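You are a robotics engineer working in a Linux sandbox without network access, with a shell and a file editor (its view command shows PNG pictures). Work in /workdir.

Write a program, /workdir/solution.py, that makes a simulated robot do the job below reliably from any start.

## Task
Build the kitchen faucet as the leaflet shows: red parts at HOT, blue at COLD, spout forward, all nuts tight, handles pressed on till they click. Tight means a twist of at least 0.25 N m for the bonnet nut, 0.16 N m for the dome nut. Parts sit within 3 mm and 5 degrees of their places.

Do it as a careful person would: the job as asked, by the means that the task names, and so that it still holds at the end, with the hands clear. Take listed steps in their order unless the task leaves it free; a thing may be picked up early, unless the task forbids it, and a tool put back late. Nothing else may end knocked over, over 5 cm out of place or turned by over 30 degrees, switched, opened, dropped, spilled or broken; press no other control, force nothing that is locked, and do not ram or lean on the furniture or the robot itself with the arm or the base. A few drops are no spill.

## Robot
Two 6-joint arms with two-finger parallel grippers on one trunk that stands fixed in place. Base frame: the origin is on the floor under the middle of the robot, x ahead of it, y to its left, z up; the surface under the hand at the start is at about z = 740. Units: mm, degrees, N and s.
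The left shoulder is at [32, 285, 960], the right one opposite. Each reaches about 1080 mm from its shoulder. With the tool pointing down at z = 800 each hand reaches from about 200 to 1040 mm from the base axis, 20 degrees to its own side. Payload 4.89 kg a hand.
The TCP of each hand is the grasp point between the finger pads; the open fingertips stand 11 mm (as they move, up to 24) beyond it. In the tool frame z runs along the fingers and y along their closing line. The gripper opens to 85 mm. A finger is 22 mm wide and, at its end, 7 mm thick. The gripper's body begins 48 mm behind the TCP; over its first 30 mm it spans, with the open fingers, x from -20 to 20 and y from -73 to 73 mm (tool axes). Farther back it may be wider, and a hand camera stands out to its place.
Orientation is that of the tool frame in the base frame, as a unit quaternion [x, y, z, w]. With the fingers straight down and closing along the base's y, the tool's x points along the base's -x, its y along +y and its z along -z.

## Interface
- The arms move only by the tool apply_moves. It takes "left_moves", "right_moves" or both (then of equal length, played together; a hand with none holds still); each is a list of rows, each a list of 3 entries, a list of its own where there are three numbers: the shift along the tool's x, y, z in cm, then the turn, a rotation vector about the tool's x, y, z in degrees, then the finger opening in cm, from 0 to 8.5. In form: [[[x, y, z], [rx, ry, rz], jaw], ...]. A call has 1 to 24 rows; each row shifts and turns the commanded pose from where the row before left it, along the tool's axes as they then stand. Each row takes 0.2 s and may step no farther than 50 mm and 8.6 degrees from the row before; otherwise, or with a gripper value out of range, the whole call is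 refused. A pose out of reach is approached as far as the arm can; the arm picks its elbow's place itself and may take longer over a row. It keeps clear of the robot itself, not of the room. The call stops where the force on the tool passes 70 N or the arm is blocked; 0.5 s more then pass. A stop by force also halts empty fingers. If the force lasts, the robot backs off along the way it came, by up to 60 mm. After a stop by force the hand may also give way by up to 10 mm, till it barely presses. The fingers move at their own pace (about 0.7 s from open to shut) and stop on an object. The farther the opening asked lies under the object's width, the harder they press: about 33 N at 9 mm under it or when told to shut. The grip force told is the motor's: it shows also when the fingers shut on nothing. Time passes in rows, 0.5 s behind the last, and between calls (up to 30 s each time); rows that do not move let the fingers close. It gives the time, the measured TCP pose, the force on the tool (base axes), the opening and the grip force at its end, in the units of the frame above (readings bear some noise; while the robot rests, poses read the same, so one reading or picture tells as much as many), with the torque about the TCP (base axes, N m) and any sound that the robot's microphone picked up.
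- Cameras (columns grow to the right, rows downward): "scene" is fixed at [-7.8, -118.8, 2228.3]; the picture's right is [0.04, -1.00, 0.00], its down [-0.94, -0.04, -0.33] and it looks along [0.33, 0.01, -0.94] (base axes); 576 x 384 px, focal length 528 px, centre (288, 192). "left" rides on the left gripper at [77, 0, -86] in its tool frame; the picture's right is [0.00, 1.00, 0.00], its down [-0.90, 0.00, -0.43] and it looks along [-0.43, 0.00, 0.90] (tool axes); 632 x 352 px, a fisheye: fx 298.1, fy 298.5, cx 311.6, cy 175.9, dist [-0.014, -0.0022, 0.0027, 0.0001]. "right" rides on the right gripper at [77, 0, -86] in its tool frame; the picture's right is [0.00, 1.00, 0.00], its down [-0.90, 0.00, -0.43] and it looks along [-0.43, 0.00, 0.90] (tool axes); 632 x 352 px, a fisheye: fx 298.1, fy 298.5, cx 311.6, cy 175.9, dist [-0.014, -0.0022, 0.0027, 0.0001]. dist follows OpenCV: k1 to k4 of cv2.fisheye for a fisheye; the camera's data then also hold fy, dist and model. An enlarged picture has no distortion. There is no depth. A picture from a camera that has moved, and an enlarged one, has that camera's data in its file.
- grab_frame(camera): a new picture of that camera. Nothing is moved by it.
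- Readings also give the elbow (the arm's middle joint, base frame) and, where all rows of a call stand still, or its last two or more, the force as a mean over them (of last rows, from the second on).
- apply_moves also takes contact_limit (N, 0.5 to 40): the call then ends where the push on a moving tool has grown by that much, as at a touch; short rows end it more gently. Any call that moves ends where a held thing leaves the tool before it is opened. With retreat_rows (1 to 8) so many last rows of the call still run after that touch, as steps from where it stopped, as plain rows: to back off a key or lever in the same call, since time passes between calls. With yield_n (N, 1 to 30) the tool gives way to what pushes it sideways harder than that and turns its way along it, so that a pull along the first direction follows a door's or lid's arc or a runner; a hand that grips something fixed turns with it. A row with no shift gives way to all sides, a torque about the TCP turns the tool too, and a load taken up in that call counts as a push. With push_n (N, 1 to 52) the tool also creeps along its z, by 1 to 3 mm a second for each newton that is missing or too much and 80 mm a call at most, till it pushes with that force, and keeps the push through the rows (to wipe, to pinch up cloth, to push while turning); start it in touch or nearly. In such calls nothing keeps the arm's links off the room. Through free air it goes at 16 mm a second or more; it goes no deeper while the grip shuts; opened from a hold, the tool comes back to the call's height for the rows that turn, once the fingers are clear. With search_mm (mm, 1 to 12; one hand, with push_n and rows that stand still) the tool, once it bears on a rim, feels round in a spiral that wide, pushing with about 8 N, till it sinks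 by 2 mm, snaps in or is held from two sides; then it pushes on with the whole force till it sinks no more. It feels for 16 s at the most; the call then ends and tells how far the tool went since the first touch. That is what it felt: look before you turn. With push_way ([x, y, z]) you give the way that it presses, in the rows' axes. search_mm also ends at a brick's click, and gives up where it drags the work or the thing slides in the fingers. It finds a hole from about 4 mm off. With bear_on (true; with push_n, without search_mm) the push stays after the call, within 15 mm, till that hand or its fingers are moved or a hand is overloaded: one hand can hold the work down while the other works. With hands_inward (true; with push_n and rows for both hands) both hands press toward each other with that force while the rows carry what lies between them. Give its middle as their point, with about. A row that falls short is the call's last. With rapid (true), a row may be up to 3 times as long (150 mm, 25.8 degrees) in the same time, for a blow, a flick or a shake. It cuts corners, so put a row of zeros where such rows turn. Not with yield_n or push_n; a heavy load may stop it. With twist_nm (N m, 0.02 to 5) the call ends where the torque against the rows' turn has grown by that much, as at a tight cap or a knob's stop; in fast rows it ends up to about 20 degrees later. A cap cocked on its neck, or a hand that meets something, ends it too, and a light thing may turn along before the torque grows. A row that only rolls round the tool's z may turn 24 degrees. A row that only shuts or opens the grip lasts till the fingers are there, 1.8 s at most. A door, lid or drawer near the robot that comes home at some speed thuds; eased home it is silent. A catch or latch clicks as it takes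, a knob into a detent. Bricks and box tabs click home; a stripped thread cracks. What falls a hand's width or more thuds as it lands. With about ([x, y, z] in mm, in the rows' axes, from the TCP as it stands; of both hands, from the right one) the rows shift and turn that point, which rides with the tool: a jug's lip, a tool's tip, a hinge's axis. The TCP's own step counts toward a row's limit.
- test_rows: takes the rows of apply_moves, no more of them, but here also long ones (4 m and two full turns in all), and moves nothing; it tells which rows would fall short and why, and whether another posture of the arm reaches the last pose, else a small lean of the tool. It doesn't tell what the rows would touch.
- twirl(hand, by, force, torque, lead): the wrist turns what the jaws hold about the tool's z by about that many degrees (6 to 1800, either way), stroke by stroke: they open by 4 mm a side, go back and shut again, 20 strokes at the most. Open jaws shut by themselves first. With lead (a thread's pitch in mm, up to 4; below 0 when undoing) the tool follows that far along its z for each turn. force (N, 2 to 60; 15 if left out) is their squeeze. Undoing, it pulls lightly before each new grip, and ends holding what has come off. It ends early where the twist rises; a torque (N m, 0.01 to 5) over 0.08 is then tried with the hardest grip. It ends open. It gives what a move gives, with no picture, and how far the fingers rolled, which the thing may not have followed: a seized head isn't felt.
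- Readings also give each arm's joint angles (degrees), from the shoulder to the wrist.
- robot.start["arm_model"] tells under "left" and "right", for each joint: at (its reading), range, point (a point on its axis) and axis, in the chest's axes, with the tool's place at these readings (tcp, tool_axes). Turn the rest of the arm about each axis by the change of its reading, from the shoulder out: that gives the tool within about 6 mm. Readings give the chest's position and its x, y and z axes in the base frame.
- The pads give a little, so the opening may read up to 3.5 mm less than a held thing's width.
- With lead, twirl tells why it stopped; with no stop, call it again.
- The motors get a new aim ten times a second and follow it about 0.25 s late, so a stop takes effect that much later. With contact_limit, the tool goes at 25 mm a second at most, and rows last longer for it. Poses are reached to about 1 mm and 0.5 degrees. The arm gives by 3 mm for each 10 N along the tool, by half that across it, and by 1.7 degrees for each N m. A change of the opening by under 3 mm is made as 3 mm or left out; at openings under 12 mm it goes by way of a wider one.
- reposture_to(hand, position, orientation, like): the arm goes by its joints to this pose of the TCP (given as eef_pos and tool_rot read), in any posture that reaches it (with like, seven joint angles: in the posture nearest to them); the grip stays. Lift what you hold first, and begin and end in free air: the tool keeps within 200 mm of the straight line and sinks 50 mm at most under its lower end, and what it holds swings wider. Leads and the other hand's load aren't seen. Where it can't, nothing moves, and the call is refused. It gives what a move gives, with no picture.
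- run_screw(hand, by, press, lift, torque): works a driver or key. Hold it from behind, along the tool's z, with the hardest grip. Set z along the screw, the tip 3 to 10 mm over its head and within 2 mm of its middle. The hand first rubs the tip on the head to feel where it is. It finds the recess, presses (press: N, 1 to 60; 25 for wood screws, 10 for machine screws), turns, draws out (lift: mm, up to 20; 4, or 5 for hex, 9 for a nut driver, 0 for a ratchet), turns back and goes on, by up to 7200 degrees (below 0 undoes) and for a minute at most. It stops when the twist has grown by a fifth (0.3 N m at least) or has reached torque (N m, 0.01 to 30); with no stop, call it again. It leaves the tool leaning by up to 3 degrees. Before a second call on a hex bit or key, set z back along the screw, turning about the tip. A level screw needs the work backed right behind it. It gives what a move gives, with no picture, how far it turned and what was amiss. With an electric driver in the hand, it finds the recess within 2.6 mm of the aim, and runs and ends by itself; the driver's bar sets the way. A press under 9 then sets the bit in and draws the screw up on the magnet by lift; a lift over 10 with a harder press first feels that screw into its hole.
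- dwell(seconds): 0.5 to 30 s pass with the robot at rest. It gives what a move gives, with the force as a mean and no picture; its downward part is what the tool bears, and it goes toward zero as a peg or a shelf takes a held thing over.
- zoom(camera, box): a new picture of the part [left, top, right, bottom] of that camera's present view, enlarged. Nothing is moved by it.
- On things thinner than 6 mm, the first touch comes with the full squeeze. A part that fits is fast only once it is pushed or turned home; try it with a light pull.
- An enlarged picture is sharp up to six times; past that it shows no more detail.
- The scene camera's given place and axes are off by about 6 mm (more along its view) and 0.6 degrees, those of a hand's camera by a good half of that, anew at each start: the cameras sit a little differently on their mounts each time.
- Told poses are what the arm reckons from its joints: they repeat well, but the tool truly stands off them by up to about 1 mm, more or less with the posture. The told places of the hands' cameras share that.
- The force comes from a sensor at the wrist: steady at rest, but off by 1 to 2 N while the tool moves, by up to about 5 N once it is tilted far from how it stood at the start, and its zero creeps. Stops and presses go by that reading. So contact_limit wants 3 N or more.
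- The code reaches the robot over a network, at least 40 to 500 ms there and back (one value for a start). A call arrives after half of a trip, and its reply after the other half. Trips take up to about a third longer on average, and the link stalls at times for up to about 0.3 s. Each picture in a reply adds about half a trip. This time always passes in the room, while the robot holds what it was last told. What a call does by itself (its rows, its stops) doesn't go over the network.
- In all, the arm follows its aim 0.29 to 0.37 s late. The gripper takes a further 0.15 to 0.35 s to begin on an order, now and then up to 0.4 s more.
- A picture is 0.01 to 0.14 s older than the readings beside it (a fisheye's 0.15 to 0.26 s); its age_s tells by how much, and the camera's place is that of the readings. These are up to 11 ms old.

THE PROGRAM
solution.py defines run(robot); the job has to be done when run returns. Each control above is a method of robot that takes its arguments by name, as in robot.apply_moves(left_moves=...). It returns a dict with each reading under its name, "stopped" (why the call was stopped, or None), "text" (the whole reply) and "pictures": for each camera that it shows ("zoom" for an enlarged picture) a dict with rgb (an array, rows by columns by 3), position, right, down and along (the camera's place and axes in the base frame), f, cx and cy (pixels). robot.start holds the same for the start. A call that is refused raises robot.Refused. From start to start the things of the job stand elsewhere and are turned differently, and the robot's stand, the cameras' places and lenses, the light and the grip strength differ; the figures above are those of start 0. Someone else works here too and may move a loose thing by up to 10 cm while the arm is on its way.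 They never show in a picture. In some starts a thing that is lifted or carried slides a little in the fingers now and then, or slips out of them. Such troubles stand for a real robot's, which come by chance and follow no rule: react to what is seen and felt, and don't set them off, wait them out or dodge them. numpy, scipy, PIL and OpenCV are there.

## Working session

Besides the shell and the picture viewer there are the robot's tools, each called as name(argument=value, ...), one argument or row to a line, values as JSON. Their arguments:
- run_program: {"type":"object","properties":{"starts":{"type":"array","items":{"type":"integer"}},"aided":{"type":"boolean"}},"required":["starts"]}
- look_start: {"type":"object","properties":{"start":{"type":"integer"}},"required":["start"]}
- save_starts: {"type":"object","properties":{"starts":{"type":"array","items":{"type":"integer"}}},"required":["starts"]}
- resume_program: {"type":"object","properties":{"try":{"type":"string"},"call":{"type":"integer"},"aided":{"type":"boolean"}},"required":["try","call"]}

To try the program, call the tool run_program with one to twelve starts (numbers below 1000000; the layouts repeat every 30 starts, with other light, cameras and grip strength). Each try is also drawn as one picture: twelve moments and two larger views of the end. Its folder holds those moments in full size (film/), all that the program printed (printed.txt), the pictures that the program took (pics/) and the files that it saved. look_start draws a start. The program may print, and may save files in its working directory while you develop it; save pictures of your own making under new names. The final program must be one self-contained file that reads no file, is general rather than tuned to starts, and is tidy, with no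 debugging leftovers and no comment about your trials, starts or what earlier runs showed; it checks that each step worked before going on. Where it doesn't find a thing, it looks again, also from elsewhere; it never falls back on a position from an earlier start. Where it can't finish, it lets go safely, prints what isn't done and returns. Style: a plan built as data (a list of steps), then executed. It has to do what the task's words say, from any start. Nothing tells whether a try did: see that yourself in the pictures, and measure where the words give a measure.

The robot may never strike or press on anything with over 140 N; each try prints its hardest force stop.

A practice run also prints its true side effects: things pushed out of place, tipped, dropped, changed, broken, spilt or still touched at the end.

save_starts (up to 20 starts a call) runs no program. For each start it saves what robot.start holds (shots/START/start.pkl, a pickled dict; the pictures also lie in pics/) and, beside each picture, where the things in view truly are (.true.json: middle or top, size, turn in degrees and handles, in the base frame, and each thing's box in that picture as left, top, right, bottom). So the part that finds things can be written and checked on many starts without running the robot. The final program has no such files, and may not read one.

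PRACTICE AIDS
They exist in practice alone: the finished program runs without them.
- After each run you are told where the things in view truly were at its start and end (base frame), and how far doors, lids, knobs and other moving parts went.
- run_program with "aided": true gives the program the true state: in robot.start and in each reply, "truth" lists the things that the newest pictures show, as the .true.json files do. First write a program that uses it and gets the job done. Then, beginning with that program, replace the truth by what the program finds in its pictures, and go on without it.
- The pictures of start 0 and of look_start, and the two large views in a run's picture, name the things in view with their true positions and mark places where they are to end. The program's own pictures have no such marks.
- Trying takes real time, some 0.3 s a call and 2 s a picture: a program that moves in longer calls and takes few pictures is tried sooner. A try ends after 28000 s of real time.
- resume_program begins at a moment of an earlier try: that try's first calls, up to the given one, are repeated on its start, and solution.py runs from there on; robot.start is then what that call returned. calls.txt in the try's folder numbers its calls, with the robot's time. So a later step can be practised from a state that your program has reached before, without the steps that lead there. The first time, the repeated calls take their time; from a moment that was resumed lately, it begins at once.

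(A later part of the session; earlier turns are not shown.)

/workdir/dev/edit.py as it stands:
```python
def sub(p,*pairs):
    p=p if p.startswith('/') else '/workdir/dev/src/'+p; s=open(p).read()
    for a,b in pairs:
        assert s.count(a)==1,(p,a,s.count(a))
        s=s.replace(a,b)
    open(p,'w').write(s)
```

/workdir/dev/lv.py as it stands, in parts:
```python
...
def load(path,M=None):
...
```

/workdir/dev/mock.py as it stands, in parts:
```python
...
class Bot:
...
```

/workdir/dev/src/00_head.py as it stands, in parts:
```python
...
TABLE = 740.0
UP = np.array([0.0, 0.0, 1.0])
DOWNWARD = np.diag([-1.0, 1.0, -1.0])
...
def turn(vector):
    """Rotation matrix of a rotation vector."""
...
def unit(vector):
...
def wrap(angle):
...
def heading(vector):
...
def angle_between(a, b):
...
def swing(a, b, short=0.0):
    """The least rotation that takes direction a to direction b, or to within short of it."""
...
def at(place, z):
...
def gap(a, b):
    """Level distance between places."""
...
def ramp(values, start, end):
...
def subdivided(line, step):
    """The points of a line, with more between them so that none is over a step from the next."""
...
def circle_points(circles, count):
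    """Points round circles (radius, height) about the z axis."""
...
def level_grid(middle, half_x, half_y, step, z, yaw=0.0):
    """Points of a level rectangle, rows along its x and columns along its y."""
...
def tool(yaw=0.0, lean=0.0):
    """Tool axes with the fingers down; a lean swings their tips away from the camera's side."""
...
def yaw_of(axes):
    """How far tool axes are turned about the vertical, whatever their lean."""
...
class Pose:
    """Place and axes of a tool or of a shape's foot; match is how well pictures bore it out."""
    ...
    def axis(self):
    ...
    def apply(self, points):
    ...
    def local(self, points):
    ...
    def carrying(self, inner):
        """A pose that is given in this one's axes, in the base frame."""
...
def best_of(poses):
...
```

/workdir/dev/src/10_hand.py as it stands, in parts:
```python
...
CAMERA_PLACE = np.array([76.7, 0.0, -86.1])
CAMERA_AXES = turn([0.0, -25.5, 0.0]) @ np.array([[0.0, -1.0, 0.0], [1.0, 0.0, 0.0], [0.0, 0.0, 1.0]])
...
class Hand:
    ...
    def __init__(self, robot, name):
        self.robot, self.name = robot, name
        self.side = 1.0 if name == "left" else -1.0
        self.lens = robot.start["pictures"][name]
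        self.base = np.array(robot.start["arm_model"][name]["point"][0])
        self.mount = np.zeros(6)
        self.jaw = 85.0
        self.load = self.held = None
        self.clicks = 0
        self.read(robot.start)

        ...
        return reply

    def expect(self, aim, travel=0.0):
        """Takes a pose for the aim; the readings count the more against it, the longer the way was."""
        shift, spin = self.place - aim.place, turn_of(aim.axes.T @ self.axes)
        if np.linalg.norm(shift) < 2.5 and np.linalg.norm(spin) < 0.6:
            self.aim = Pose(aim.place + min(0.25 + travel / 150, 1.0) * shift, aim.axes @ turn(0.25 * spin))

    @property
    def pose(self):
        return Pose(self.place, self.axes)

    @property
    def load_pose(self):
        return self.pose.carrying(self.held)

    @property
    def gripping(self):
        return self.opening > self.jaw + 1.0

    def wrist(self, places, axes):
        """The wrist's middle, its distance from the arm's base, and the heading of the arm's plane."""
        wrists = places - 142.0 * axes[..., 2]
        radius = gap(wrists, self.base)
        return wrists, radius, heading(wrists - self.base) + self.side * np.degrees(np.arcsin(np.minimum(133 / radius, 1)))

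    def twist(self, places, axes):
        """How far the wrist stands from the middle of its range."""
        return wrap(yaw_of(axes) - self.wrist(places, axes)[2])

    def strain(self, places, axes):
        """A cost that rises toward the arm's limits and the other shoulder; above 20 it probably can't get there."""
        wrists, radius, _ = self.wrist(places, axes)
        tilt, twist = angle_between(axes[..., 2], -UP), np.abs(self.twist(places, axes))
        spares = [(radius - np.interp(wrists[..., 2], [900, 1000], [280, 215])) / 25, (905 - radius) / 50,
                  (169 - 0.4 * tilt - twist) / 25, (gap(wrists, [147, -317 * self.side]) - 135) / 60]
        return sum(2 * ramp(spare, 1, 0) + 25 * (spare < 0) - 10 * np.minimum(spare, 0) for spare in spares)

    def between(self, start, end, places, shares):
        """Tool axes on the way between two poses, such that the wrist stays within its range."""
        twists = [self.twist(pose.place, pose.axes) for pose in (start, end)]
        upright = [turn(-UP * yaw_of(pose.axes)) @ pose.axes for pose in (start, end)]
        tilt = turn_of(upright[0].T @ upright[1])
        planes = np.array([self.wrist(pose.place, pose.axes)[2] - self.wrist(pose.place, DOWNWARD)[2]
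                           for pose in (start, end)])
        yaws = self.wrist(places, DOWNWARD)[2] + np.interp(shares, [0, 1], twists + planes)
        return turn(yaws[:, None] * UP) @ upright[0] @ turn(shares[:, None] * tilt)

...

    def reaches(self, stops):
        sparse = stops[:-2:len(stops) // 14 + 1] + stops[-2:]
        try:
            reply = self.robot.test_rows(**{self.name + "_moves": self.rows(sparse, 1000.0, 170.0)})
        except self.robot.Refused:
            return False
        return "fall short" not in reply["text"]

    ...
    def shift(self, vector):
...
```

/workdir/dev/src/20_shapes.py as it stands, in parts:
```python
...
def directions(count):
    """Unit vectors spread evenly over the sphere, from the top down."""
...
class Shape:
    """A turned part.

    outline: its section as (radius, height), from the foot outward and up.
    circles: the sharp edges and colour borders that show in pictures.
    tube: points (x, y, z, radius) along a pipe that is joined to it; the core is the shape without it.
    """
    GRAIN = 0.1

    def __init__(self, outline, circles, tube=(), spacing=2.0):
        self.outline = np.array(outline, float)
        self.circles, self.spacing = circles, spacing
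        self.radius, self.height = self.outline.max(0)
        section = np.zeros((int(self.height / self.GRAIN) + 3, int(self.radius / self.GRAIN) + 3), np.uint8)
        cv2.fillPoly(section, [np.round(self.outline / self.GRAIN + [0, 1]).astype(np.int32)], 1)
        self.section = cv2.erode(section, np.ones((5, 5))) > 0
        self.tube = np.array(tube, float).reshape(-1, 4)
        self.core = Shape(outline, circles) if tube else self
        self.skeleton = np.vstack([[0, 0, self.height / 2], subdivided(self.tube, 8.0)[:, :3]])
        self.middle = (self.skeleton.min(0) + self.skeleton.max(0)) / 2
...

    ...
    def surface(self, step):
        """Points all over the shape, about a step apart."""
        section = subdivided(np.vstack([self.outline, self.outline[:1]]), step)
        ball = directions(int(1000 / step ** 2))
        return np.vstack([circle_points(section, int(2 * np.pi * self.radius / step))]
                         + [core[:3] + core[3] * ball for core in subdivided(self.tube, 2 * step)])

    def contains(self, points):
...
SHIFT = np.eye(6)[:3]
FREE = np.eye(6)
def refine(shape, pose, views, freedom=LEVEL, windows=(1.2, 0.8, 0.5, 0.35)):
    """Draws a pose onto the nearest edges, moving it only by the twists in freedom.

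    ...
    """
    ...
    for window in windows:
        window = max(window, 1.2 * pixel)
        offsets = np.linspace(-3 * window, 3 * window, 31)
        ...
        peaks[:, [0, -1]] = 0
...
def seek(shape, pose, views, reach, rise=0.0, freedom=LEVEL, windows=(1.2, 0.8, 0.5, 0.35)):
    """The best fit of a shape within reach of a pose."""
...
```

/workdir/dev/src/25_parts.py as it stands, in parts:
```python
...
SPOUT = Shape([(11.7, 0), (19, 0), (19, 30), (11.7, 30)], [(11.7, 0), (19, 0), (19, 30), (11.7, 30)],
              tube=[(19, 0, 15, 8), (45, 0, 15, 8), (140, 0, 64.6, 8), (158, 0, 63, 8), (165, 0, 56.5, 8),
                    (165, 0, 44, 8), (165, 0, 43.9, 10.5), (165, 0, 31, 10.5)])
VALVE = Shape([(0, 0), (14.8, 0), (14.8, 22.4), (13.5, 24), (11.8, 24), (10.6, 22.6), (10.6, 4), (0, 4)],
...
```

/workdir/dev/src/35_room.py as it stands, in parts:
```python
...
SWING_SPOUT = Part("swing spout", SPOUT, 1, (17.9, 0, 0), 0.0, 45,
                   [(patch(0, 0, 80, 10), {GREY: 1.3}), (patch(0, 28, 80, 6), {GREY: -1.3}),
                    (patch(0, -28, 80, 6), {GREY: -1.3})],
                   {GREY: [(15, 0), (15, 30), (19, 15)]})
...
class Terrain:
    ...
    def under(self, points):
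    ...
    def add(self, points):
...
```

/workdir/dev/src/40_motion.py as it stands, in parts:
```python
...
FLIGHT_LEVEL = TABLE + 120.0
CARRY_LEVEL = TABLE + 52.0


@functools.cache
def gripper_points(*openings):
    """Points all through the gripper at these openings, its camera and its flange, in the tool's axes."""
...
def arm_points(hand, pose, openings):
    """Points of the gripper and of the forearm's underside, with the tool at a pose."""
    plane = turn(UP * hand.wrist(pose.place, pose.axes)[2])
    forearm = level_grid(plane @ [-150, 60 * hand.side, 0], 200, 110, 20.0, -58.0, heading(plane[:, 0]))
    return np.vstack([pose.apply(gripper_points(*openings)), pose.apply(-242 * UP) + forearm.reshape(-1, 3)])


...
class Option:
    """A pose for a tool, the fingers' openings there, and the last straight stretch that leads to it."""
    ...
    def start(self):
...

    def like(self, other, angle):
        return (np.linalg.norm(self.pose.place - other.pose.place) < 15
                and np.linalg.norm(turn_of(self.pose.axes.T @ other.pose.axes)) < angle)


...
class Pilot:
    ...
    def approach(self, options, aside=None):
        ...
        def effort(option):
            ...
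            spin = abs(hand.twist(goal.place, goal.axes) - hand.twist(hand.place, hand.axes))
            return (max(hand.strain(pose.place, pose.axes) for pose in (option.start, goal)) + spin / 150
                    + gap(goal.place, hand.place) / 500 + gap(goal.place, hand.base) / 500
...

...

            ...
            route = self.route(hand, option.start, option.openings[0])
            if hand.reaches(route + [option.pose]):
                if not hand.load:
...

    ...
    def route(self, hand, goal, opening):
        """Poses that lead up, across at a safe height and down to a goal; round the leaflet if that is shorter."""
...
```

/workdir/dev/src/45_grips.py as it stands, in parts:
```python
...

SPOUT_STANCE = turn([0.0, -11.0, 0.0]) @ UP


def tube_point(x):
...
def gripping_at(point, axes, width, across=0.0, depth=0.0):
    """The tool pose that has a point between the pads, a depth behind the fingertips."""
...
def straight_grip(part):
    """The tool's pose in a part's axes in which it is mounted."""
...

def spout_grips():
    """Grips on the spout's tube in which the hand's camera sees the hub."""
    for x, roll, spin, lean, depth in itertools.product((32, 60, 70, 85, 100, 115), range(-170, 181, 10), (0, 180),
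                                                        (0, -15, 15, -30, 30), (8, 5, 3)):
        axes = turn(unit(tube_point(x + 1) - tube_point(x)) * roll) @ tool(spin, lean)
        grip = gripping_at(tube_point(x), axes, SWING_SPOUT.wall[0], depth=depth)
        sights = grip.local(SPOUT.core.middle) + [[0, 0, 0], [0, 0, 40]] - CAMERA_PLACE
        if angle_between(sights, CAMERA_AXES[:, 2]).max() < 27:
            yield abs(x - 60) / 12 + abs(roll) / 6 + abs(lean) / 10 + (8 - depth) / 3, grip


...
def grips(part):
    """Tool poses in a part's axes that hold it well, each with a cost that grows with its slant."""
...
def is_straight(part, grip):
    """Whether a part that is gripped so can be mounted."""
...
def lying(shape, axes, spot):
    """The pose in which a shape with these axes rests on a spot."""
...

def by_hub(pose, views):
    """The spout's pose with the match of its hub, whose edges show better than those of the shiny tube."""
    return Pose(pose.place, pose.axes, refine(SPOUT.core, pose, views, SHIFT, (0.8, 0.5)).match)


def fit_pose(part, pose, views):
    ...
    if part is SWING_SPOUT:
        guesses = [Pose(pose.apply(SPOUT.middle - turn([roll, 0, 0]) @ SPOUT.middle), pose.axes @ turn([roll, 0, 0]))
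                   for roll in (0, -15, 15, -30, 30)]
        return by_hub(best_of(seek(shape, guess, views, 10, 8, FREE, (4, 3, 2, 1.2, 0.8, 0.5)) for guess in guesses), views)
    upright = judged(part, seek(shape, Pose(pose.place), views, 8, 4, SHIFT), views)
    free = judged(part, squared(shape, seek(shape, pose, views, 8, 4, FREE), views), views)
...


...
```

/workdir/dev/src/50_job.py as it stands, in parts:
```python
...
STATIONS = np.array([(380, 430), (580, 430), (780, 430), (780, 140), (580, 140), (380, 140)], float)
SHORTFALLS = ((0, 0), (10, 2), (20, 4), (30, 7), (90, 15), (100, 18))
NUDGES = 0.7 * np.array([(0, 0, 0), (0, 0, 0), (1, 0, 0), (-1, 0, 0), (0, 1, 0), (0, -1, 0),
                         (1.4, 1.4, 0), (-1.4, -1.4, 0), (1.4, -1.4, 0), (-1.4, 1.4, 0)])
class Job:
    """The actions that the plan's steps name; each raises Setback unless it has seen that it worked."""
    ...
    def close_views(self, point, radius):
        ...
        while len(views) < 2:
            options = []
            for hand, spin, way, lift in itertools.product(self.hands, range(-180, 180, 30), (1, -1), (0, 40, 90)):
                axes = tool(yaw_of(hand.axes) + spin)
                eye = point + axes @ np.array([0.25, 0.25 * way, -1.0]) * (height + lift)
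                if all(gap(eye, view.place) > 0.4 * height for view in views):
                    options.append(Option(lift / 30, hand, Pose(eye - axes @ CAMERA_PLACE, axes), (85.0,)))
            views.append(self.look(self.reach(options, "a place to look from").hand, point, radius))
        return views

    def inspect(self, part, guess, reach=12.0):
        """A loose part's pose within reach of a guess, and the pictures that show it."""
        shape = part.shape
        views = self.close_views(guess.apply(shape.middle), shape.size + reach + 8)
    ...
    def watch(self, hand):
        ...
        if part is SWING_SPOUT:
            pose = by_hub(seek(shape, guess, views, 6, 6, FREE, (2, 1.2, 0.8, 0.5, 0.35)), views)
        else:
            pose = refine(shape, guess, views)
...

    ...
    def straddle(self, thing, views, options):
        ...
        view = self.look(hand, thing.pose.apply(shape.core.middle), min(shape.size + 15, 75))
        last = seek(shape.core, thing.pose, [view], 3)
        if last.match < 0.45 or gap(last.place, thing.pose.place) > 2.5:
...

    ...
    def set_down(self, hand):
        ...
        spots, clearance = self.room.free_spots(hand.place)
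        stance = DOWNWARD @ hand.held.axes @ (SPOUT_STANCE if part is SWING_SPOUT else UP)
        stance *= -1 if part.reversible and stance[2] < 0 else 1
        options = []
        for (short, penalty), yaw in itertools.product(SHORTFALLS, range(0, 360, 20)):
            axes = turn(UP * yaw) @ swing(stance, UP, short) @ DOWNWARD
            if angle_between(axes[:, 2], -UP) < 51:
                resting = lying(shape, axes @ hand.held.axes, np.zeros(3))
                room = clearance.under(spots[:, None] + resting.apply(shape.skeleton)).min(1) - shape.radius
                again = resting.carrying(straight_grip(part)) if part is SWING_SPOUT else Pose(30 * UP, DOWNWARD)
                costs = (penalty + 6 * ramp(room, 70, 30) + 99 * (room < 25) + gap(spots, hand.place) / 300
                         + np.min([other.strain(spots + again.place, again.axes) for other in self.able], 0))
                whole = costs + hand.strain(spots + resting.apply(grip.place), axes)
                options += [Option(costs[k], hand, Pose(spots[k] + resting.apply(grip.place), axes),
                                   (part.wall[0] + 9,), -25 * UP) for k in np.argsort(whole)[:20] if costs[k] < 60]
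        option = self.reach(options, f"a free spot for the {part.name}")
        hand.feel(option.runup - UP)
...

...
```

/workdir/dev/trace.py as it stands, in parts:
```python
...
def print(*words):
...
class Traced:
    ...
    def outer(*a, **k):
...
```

View /tmp/a.png

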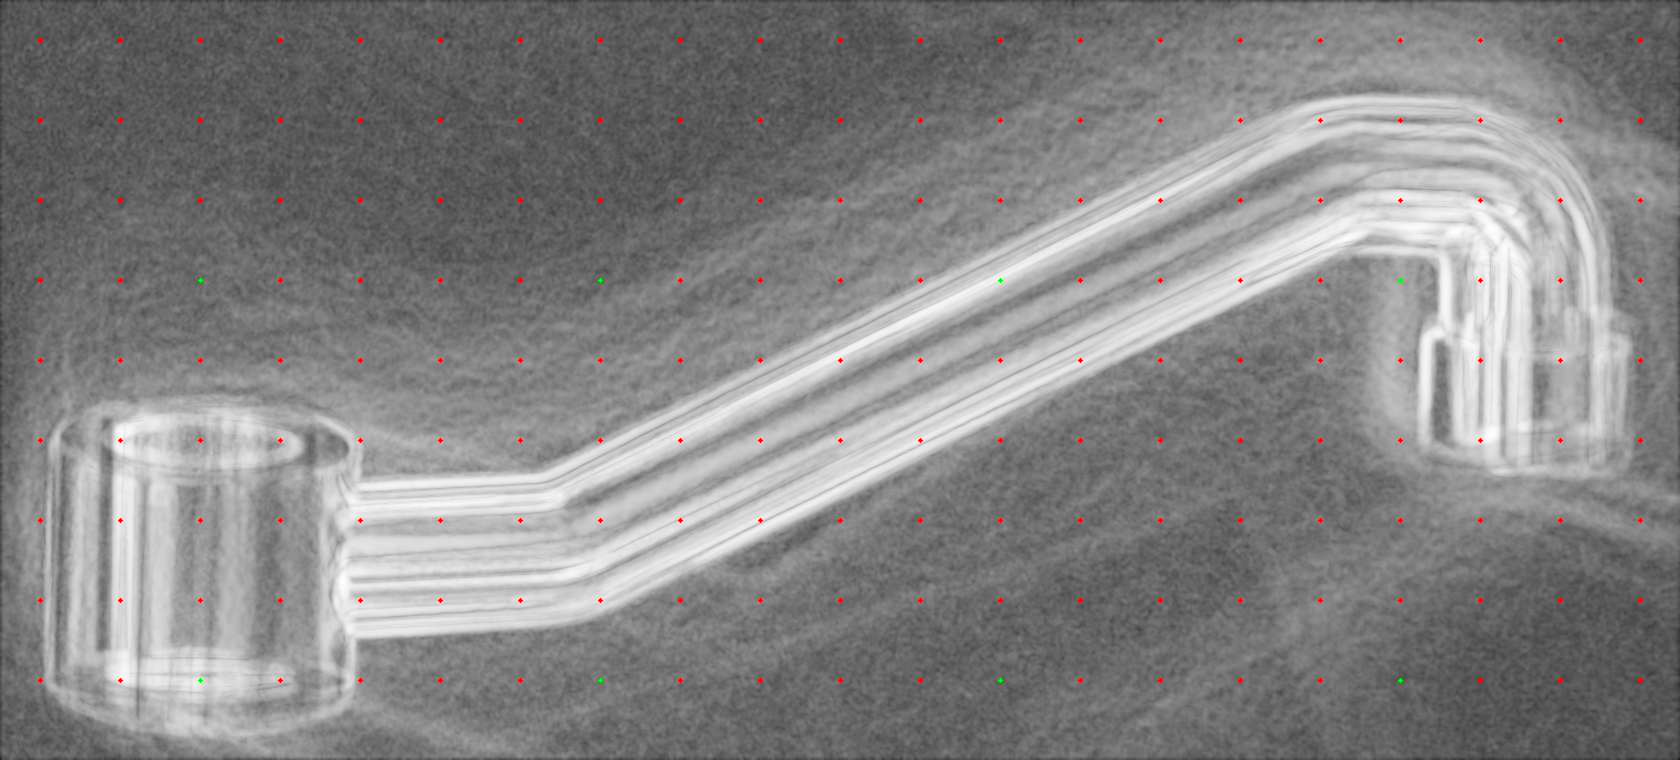

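View /tmp/b.png

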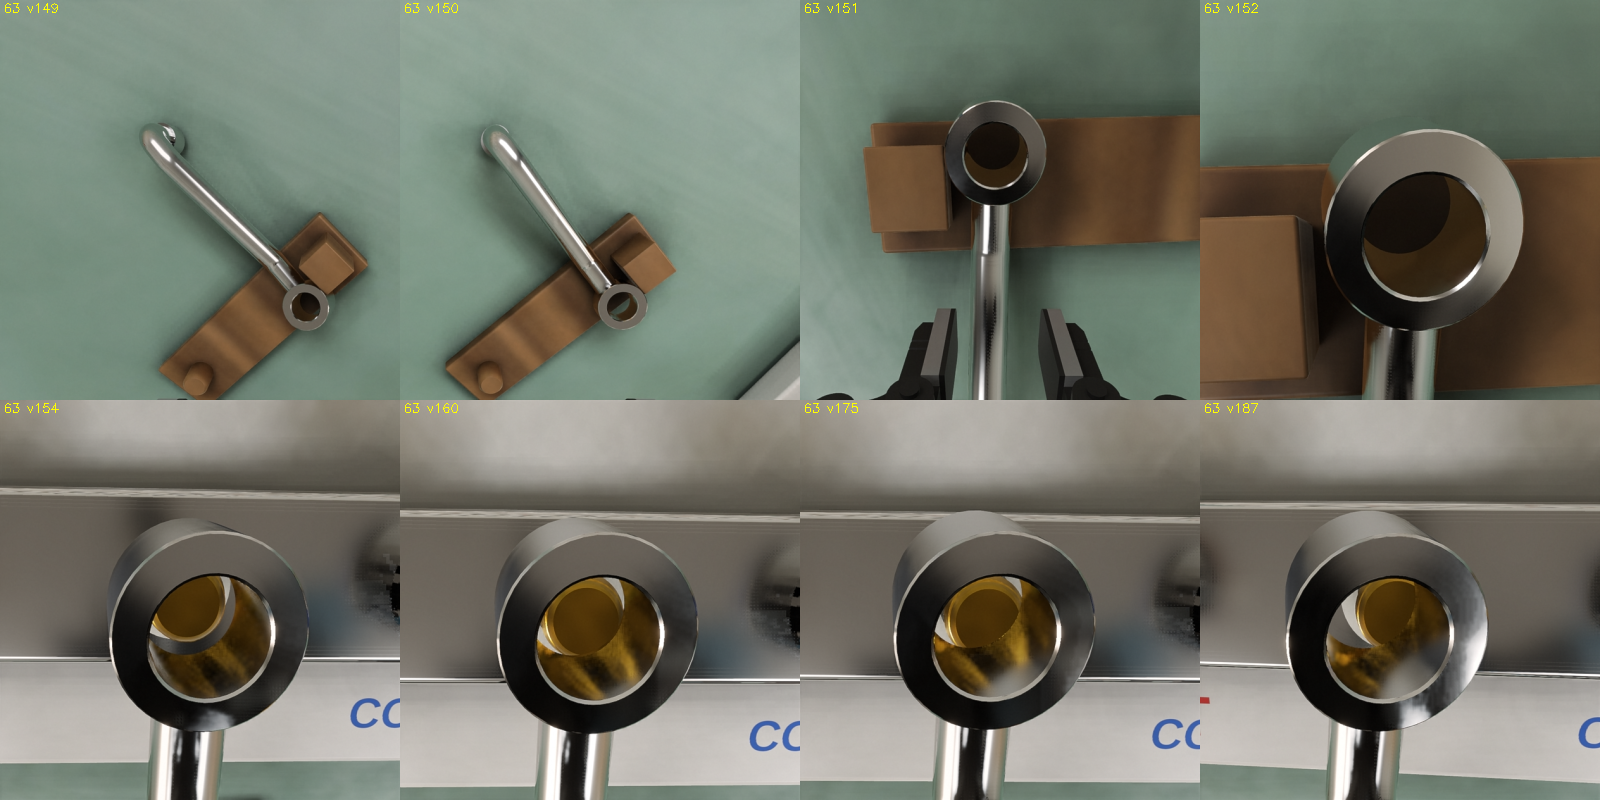

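```bash
cd /workdir; rm -rf /tmp/src_bak5; cp -r dev/src /tmp/src_bak5; cat > /tmp/e1.py <<'EOF'
import sys; sys.path.insert(0,'dev')
from edit import sub
sub('10_hand.py',
('''        """The wrist's middle, its distance from the arm's base, and the heading of the arm's plane."""
        wrists = places - 142.0 * axes[..., 2]
        radius = gap(wrists, self.base)
        return wrists, radius, heading(wrists - self.base) + self.side * np.degrees(np.arcsin(np.minimum(133 / radius, 1)))
''','''        """For tool poses: the wrist's first joint, the way to it from the last one, and the axes of the arm's plane."""
        lasts = places - 242.0 * axes[..., 2]
        aside = self.side * np.degrees(np.arcsin(np.minimum(134 / gap(lasts, self.base), 1)))
        planes = turn(np.multiply.outer(heading(lasts - self.base) + aside, UP))
        backs = unit(np.cross(planes[..., 1], axes[..., 2]))
        return lasts + 100.0 * backs, backs, planes
'''),
('''        """How far the wrist stands from the middle of its range."""
        return wrap(yaw_of(axes) - self.wrist(places, axes)[2])
''','''        """How far the wrist's last joint stands from the middle of its range."""
        return heading(np.einsum("...i,...ij->...j", self.wrist(places, axes)[1], axes))
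'''),
('''        wrists, radius, _ = self.wrist(places, axes)
        tilt, twist = angle_between(axes[..., 2], -UP), np.abs(self.twist(places, axes))
        spares = [(radius - np.interp(wrists[..., 2], [900, 1000], [280, 215])) / 25, (905 - radius) / 50,
                  (169 - 0.4 * tilt - twist) / 25, (gap(wrists, [147, -317 * self.side]) - 135) / 60]
''','''        wrists, _, planes = self.wrist(places, axes)
        ahead, above = np.sum((wrists - self.base) * planes[..., 0], -1), wrists[..., 2] - self.base[2]
        spares = [(ahead - np.interp(above, [40, 140], [150, 70])) / 25, (806 - np.hypot(ahead, above)) / 50,
                  (169 - np.abs(self.twist(places, axes))) / 25,
                  (gap(places - 142.0 * axes[..., 2], [147, -317 * self.side]) - 135) / 60]
'''),
('''        self.base = np.array(robot.start["arm_model"][name]["point"][0])
''','''        self.base = np.add(robot.start["chest position"], robot.start["arm_model"][name]["point"][0])
'''),
('''        twists = [self.twist(pose.place, pose.axes) for pose in (start, end)]
        upright =''','''        def bearing(points):
            return heading(self.wrist(points, DOWNWARD)[2][..., 0])

        twists = np.array([self.twist(pose.place, pose.axes) for pose in (start, end)])
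        twists += wrap([yaw_of(pose.axes) - bearing(pose.place) for pose in (start, end)] - twists)
        upright ='''),
('''        planes = np.array([self.wrist(pose.place, pose.axes)[2] - self.wrist(pose.place, DOWNWARD)[2]
                           for pose in (start, end)])
        yaws = self.wrist(places, DOWNWARD)[2] + np.interp(shares, [0, 1], twists + planes)
''','''        yaws = bearing(places) + np.interp(shares, [0, 1], twists)
'''),
('''    def reaches(self, stops):
        sparse = stops[:-2:len(stops) // 14 + 1] + stops[-2:]
''','''    def reaches(self, route, stops):
        """Whether the arm can follow a route and then go through some further poses."""
        sparse = route[:-1:len(route) // 14 + 1] + route[-1:] + stops
'''))
sub('20_shapes.py',
('''    tube: points (x, y, z, radius) along a pipe that is joined to it; the core is the shape without it.
''','''    tube: points (x, y, z, radius) along a pipe that is joined to it; the core is the shape without it.
    blur: how far its edges may show off their places, as they do on a pipe that mirrors what is round it.
'''),
('''        self.core = Shape(outline, circles) if tube else self
''','''        self.core, self.blur = (Shape(outline, circles), 1.2) if tube else (self, 0.0)
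'''),
('''        section = subdivided(np.vstack([self.outline, self.outline[:1]]), step)
        ball = directions(int(1000 / step ** 2))
        return np.vstack([circle_points(section, int(2 * np.pi * self.radius / step))]
                         + [core[:3] + core[3] * ball for core in subdivided(self.tube, 2 * step)])
''','''        def turned(section):
            return circle_points(subdivided(np.array(section), step), int(2 * np.pi * np.max(section, 0)[0] / step))

        return np.vstack([turned([*self.outline, self.outline[0]])] + [
            a[:3] + turned([(a[3], 0), (b[3], np.linalg.norm((b - a)[:3]))]) @ swing(UP, (b - a)[:3]).T
            for a, b in zip(self.tube, self.tube[1:])])
'''),
("window = max(window, 1.2 * pixel)","window = max(window, 1.2 * pixel, shape.blur)"))
sub('25_parts.py',
('''tube=[(19, 0, 15, 8), (45, 0, 15, 8), (140, 0, 64.6, 8), (158, 0, 63, 8), (165, 0, 56.5, 8),
                    (165, 0, 44, 8), (165, 0, 43.9, 10.5), (165, 0, 31, 10.5)])''',
'''tube=[(19, 0, 15.2, 8.2), (45, 0, 16, 8.2), (142.5, 0, 63.2, 8.2), (158, 0, 62.6, 8.2),
                    (163, 0, 60.3, 8.2), (165, 0, 55, 8.2), (165, 0, 43, 8.2), (165, 0, 42.9, 12), (165, 0, 29.5, 12)])'''))
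sub('40_motion.py',
('''    plane = turn(UP * hand.wrist(pose.place, pose.axes)[2])
    forearm = level_grid(plane @ [-150, 60 * hand.side, 0], 200, 110, 20.0, -58.0, heading(plane[:, 0]))
    return np.vstack([pose.apply(gripper_points(*openings)), pose.apply(-242 * UP) + forearm.reshape(-1, 3)])
''','''    wrist, back, plane = hand.wrist(pose.place, pose.axes)
    forearm = level_grid(wrist + plane @ [-70, 60 * hand.side, 0], 220, 110, 20.0,
                         wrist[2] - 58 - 100 * max(back[2], 0), heading(plane[:, 0]))
    return np.vstack([pose.apply(gripper_points(*openings)), forearm.reshape(-1, 3)])
'''),
('''    def like(self, other, angle):
''','''    @property
    def exits(self):
        """Poses on the ways by which the tool may leave: straight up, or first back along the fingers."""
        places = [self.pose.place] + [self.pose.apply(-RETREAT * UP)] * bool(self.runup.any())
        raised = [at(place, max(place[2], FLIGHT_LEVEL)) for place in places]
        return [Pose(place, self.pose.axes) for place in places + raised[::-1]]

    def like(self, other, angle):
'''),
("for pose in (option.start, goal)) + spin / 150","for pose in [option.start] + option.exits[:2]) + spin / 150"),
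("hand.reaches(route + [option.pose])","hand.reaches(route, option.exits)"),
("CARRY_LEVEL = TABLE + 52.0\n","CARRY_LEVEL = TABLE + 52.0\nRETREAT = 45.0\n"))
EOF
python3 /tmp/e1.py; python3 -c "
import pickle
s=pickle.load(open('shots/0/start.pkl','rb')); print([k for k in s]); print(s.get('chest position'), s.get('chest_position'))"; grep -n "45" dev/src/50_job.py
```

```text
['stopped', 'text', 'time_s', 'left_eef_pos', 'left_tool_rot', 'left_wrist_force', 'left_ft_torque', 'left_opening', 'left_grasp_force', 'left_joint angles', 'left_elbow', 'right_eef_pos', 'right_tool_rot', 'right_wrist_force', 'right_ft_torque', 'right_opening', 'right_grasp_force', 'right_joint angles', 'right_elbow', 'chest position', 'chest axes', 'pictures', 'arm_model']
[-0.1, -0.0, 959.8] None
48:        middle, aside = (places[near] + places[far]) / 2, [0, 45 * hand.side, 0]
182:        if last.match < 0.45 or gap(last.place, thing.pose.place) > 2.5:
228:        hand.shift(-45 * hand.pose.axis)
347:        hand.shift(45 * UP)
360:        hand.shift(45 * UP)
411:                hand.shift(-45 * hand.pose.axis)
```

```bash
cd /workdir; cat > /tmp/e2.py <<'EOF'
import sys; sys.path.insert(0,'dev')
from edit import sub
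sub('40_motion.py',
('''        """Poses on the ways by which the tool may leave: straight up, or first back along the fingers."""
        places = [self.pose.place] + [self.pose.apply(-RETREAT * UP)] * bool(self.runup.any())
        raised = [at(place, max(place[2], FLIGHT_LEVEL)) for place in places]
        return [Pose(place, self.pose.axes) for place in places + raised[::-1]]
''','''        """A round from the pose along the ways by which the tool may leave: back along the fingers, or up."""
        places = [self.pose.place, self.pose.apply(-RETREAT * UP)]
        places += [at(place, max(place[2], FLIGHT_LEVEL)) for place in places[::-1]] + places[:1]
        return [Pose(place, self.pose.axes) for place in places] if self.runup.any() else [self.pose]
'''))
sub('45_grips.py',
('''SPOUT_STANCE = turn([0.0, -11.0, 0.0]) @ UP
''','''SPOUT_STANCE = turn([0.0, -11.0, 0.0]) @ UP
SHORTFALLS = {0: 0, 5: 1, 10: 2, 15: 3, 20: 5, 30: 8, 90: 15, 100: 18}
'''),
('''def spout_grips():
    """Grips on the spout's tube in which the hand's camera sees the hub."""
    for x, roll, spin, lean, depth in itertools.product((32, 60, 70, 85, 100, 115), range(-170, 181, 10), (0, 180),
                                                        (0, -15, 15, -30, 30), (8, 5, 3)):
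        axes = turn(unit(tube_point(x + 1) - tube_point(x)) * roll) @ tool(spin, lean)
        grip = gripping_at(tube_point(x), axes, SWING_SPOUT.wall[0], depth=depth)
        sights = grip.local(SPOUT.core.middle) + [[0, 0, 0], [0, 0, 40]] - CAMERA_PLACE
        if angle_between(sights, CAMERA_AXES[:, 2]).max() < 27:
            yield abs(x - 60) / 12 + abs(roll) / 6 + abs(lean) / 10 + (8 - depth) / 3, grip
''','''def stances(part, held):
    """Tool axes in which a load may be set down, each with a cost that grows as the load falls short of upright."""
    stance = DOWNWARD @ held.axes @ (SPOUT_STANCE if part is SWING_SPOUT else UP)
    stance *= -1 if part.reversible and stance[2] < 0 else 1
    for short, cost in SHORTFALLS.items():
        axes = swing(stance, UP, short) @ DOWNWARD
        slant = angle_between(axes[:, 2], -UP)
        if slant < 61 and not (part is SWING_SPOUT and 20 < short < 90):
            yield cost + 4 * ramp(slant, 50, 60), axes


def spout_grips():
    """Grips on the spout's tube in which the hand's camera sees the hub; those are best that can stand it up."""
    width = SWING_SPOUT.wall[0]
    for x, roll, spin, lean, depth in itertools.product((32, 60, 70, 85, 100, 115), range(-170, 181, 10), (0, 180),
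                                                        (0, -15, 15, -30, 30), (8, 5, 3)):
        axes = turn(unit(tube_point(x + 1) - tube_point(x)) * roll) @ tool(spin, lean)
        grip = gripping_at(tube_point(x), axes, width, depth=depth)
        sights = grip.local(SPOUT.core.middle) + [[0, 0, 0], [0, 0, 40]] - CAMERA_PLACE
        if angle_between(sights, CAMERA_AXES[:, 2]).max() < 27:
            gripper = grip.apply(gripper_points(width + 1.0, width + 9.0))
            if not SPOUT.core.contains(gripper).any():
                standing = next((cost for cost, axes in stances(SWING_SPOUT, grip.inverse)
                                 if lying(SPOUT, axes @ grip.axes.T, np.zeros(3)).apply(gripper)[:, 2].min() > 0), 20)
                yield standing + abs(x - 60) / 12 + abs(roll) / 8 + abs(lean) / 10 + (8 - depth) / 3, grip
'''),
('''def by_hub(pose, views):
    """The spout's pose with the match of its hub, whose edges show better than those of the shiny tube."""
    return Pose(pose.place, pose.axes, refine(SPOUT.core, pose, views, SHIFT, (0.8, 0.5)).match)
''','''def rocked(pose, point, rolls, pitches=(0,)):
    """Poses that are turned from one about a point of its shape."""
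    return [pose.carrying(Pose(point - axes @ point, axes))
            for axes in (turn([roll, pitch, 0]) for roll in rolls for pitch in pitches)]
'''),
('''        guesses = [Pose(pose.apply(SPOUT.middle - turn([roll, 0, 0]) @ SPOUT.middle), pose.axes @ turn([roll, 0, 0]))
                   for roll in (0, -15, 15, -30, 30)]
        return by_hub(best_of(seek(shape, guess, views, 10, 8, FREE, (4, 3, 2, 1.2, 0.8, 0.5)) for guess in guesses), views)
''','''        for rolls in ((0, -15, 15, -30, 30, -80, 80), (0, -4, 4, -8, 8)):
            pose = best_of(seek(shape, guess, views, 10, 8, FREE, (4, 3, 2, 1.2, 1.2))
                           for guess in rocked(pose, shape.middle, rolls))
        return pose
'''))
sub('50_job.py',
("SHORTFALLS = ((0, 0), (10, 2), (20, 4), (30, 7), (90, 15), (100, 18))\n",""),
('''            pose = by_hub(seek(shape, guess, views, 6, 6, FREE, (2, 1.2, 0.8, 0.5, 0.35)), views)
''','''            pose = seek(shape.core, guess, views, 6, 6, FREE, (2, 1.2, 0.8, 0.5, 0.35))
            if pose.match < 0.93:
                pose = best_of(refine(shape.core, guess, views, FREE)
                               for guess in rocked(pose, UP * shape.height, (0, -5, 5, -10, 10), (0, -6, 6)))
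'''),
("last = seek(shape.core, thing.pose, [view], 3)","last = seek(shape, thing.pose, [view], 3)"),
("hand.shift(-45 * hand.pose.axis)\n\n    def set_down","hand.shift(-RETREAT * hand.pose.axis)\n\n    def set_down"),
("                hand.shift(-45 * hand.pose.axis)","                hand.shift(-RETREAT * hand.pose.axis)"),
("        hand.shift(45 * UP)\n        if not (tight","        hand.shift(RETREAT * UP)\n        if not (tight"),
("        hand.shift(45 * UP)\n        if not ((clicked","        hand.shift(RETREAT * UP)\n        if not ((clicked"),
('''        stance = DOWNWARD @ hand.held.axes @ (SPOUT_STANCE if part is SWING_SPOUT else UP)
        stance *= -1 if part.reversible and stance[2] < 0 else 1
        options = []
        for (short, penalty), yaw in itertools.product(SHORTFALLS, range(0, 360, 20)):
            axes = turn(UP * yaw) @ swing(stance, UP, short) @ DOWNWARD
            if angle_between(axes[:, 2], -UP) < 51:
                resting = lying(shape, axes @ hand.held.axes, np.zeros(3))
                room = clearance.under(spots[:, None] + resting.apply(shape.skeleton)).min(1) - shape.radius
                again = resting.carrying(straight_grip(part)) if part is SWING_SPOUT else Pose(30 * UP, DOWNWARD)
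                costs = (penalty + 6 * ramp(room, 70, 30) + 99 * (room < 25) + gap(spots, hand.place) / 300
                         + np.min([other.strain(spots + again.place, again.axes) for other in self.able], 0))
                whole = costs + hand.strain(spots + resting.apply(grip.place), axes)
                options += [Option(costs[k], hand, Pose(spots[k] + resting.apply(grip.place), axes),
                                   (part.wall[0] + 9,), -25 * UP) for k in np.argsort(whole)[:20] if costs[k] < 60]
''','''        options = []
        for (cost, stance), yaw in itertools.product(stances(part, hand.held), range(0, 360, 20)):
            axes = turn(UP * yaw) @ stance
            resting = lying(shape, axes @ hand.held.axes, np.zeros(3))
            room = clearance.under(spots[:, None] + resting.apply(shape.skeleton)).min(1) - shape.radius
            again = resting.carrying(straight_grip(part)) if part is SWING_SPOUT else Pose(30 * UP, DOWNWARD)
            costs = (cost + 6 * ramp(room, 70, 30) + 99 * (room < 25) + gap(spots, hand.place) / 300
                     + np.min([other.strain(spots + again.place, again.axes) for other in self.able], 0))
            whole = costs + hand.strain(spots + resting.apply(grip.place) - RETREAT * axes[:, 2], axes)
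            options += [Option(costs[k], hand, Pose(spots[k] + resting.apply(grip.place), axes),
                               (part.wall[0] + 9,), -25 * UP) for k in np.argsort(whole)[:20] if costs[k] < 60]
'''))
EOF
python3 /tmp/e2.py; cat > dev/t_kin.py <<'EOF'
import sys; sys.path.insert(0,'/workdir/dev')
from mock import *
import time
np.set_printoptions(precision=1,suppress=True,linewidth=200)
j=Job(Bot())
for h in j.hands: print(h.wrist(h.place,h.axes)[0], h.twist(h.place,h.axes), Bot.start[h.name+'_joint angles'], h.strain(h.place,h.axes))
t=time.time(); g=grips(SWING_SPOUT); print(len(g),time.time()-t)
side=lying(SPOUT,turn([0,2,0])@turn([90,0,0]),np.zeros(3))
out=[]
for c,grip in g:
    p=side.carrying(grip)
    if p.axis[2]<-0.63:
        clear=p.apply(gripper_points(24.9,17.9))[:,2].min()
        if clear>-1: out.append((c,clear,grip.apply([0,0,20]),angle_between(p.axis,-UP),angle_between(grip.axis,-UP),grip.axes[0,0],[(round(cc,1),round(lying(SPOUT,a@grip.axes.T,np.zeros(3)).carrying(grip).apply(gripper_points(26.9))[:,2].min(),1)) for cc,a in stances(SWING_SPOUT,grip.inverse)][:4]))
for o in sorted(out,key=lambda o:o[0])[:14]: print(*[np.round(x,1).tolist() for x in o])
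print(sorted(round(c,1) for c,gr in g if is_straight(SWING_SPOUT,gr))[:20])
EOF
python3 dev/t_kin.py
```

```text
[ 431.2  206.1 1350.7] 11.722835063633958 [11.7, 2.2, 0.0, 92.8, 95.0, 89.9, 11.8] 0.0
[ 427.7 -277.2 1261.9] -1.4814378283626524 [1.4, -0.1, 0.0, 108.4, 108.3, 90.0, 1.5] 0.0
4173 2.5469882488250732
11.2 0.4 [60.3, 1.1, 24.1] 39.5 53.5 -0.9 [[2.7, -5.8], [1.7, -3.5], [2.0, 0.8], [3.0, 5.7]]
11.2 0.4 [60.3, 1.1, 24.1] 39.5 53.5 0.9 [[2.7, -5.8], [1.7, -3.5], [2.0, 0.8], [3.0, 5.7]]
11.2 -0.1 [69.8, 1.1, 29.0] 40.9 49.4 -0.9 [[0.0, -1.0], [1.0, 1.0], [2.0, 3.0], [3.0, 5.5]]
11.4 0.2 [59.8, 1.1, 24.2] 40.9 49.4 -0.9 [[0.0, -3.9], [1.0, -1.8], [2.0, 0.1], [3.0, 2.7]]
11.4 0.2 [59.8, 1.1, 24.2] 40.9 49.4 0.9 [[0.0, -3.9], [1.0, -1.8], [2.0, 0.1], [3.0, 2.7]]
12.0 0.0 [70.3, 1.1, 29.0] 39.5 53.5 -0.9 [[2.7, -3.0], [1.7, -0.3], [2.0, 4.3], [3.0, 9.5]]
12.0 0.0 [70.3, 1.1, 29.0] 39.5 53.5 0.9 [[2.7, -3.0], [1.7, -0.3], [2.0, 4.3], [3.0, 9.5]]
12.1 0.0 [70.2, -0.4, 27.8] 39.1 57.0 -0.9 [[1.2, -4.4], [1.0, 0.3], [2.0, 5.2], [3.0, 9.4]]
12.2 0.4 [60.2, -0.4, 23.0] 39.1 57.0 -0.9 [[1.2, -7.2], [1.0, -2.2], [2.0, 3.0], [3.0, 7.4]]
12.8 1.6 [69.5, 1.1, 28.9] 39.1 57.0 -0.9 [[1.2, -3.2], [1.0, 1.7], [2.0, 6.7], [3.0, 10.9]]
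12.9 1.9 [59.5, 1.1, 24.0] 39.1 57.0 -0.9 [[1.2, -6.0], [1.0, -0.9], [2.0, 4.4], [3.0, 9.0]]
13.1 1.4 [59.9, -0.5, 23.0] 33.3 62.2 -0.9 [[5.0, -8.1], [4.3, -4.2], [3.3, 0.4], [5.0, 5.2]]
13.1 1.4 [59.9, -0.5, 23.0] 33.3 62.2 0.9 [[5.0, -8.2], [4.3, -4.2], [3.3, 0.4], [5.0, 5.2]]
13.2 2.3 [32.0, 1.1, 16.5] 40.1 50.0 -1.0 [[0.4, -7.1], [1.0, -5.7], [2.0, -2.5], [3.0, 0.3]]
[np.float64(0.0), np.float64(0.8), np.float64(1.0), np.float64(1.2), np.float64(1.2), np.float64(1.5), np.float64(1.5), np.float64(1.7), np.float64(1.8), np.float64(2.1), np.float64(2.1), np.float64(2.2), np.float64(2.2), np.float64(2.3), np.float64(2.3), np.float64(2.3), np.float64(2.5), np.float64(2.5), np.float64(2.5), np.float64(2.9)]
```

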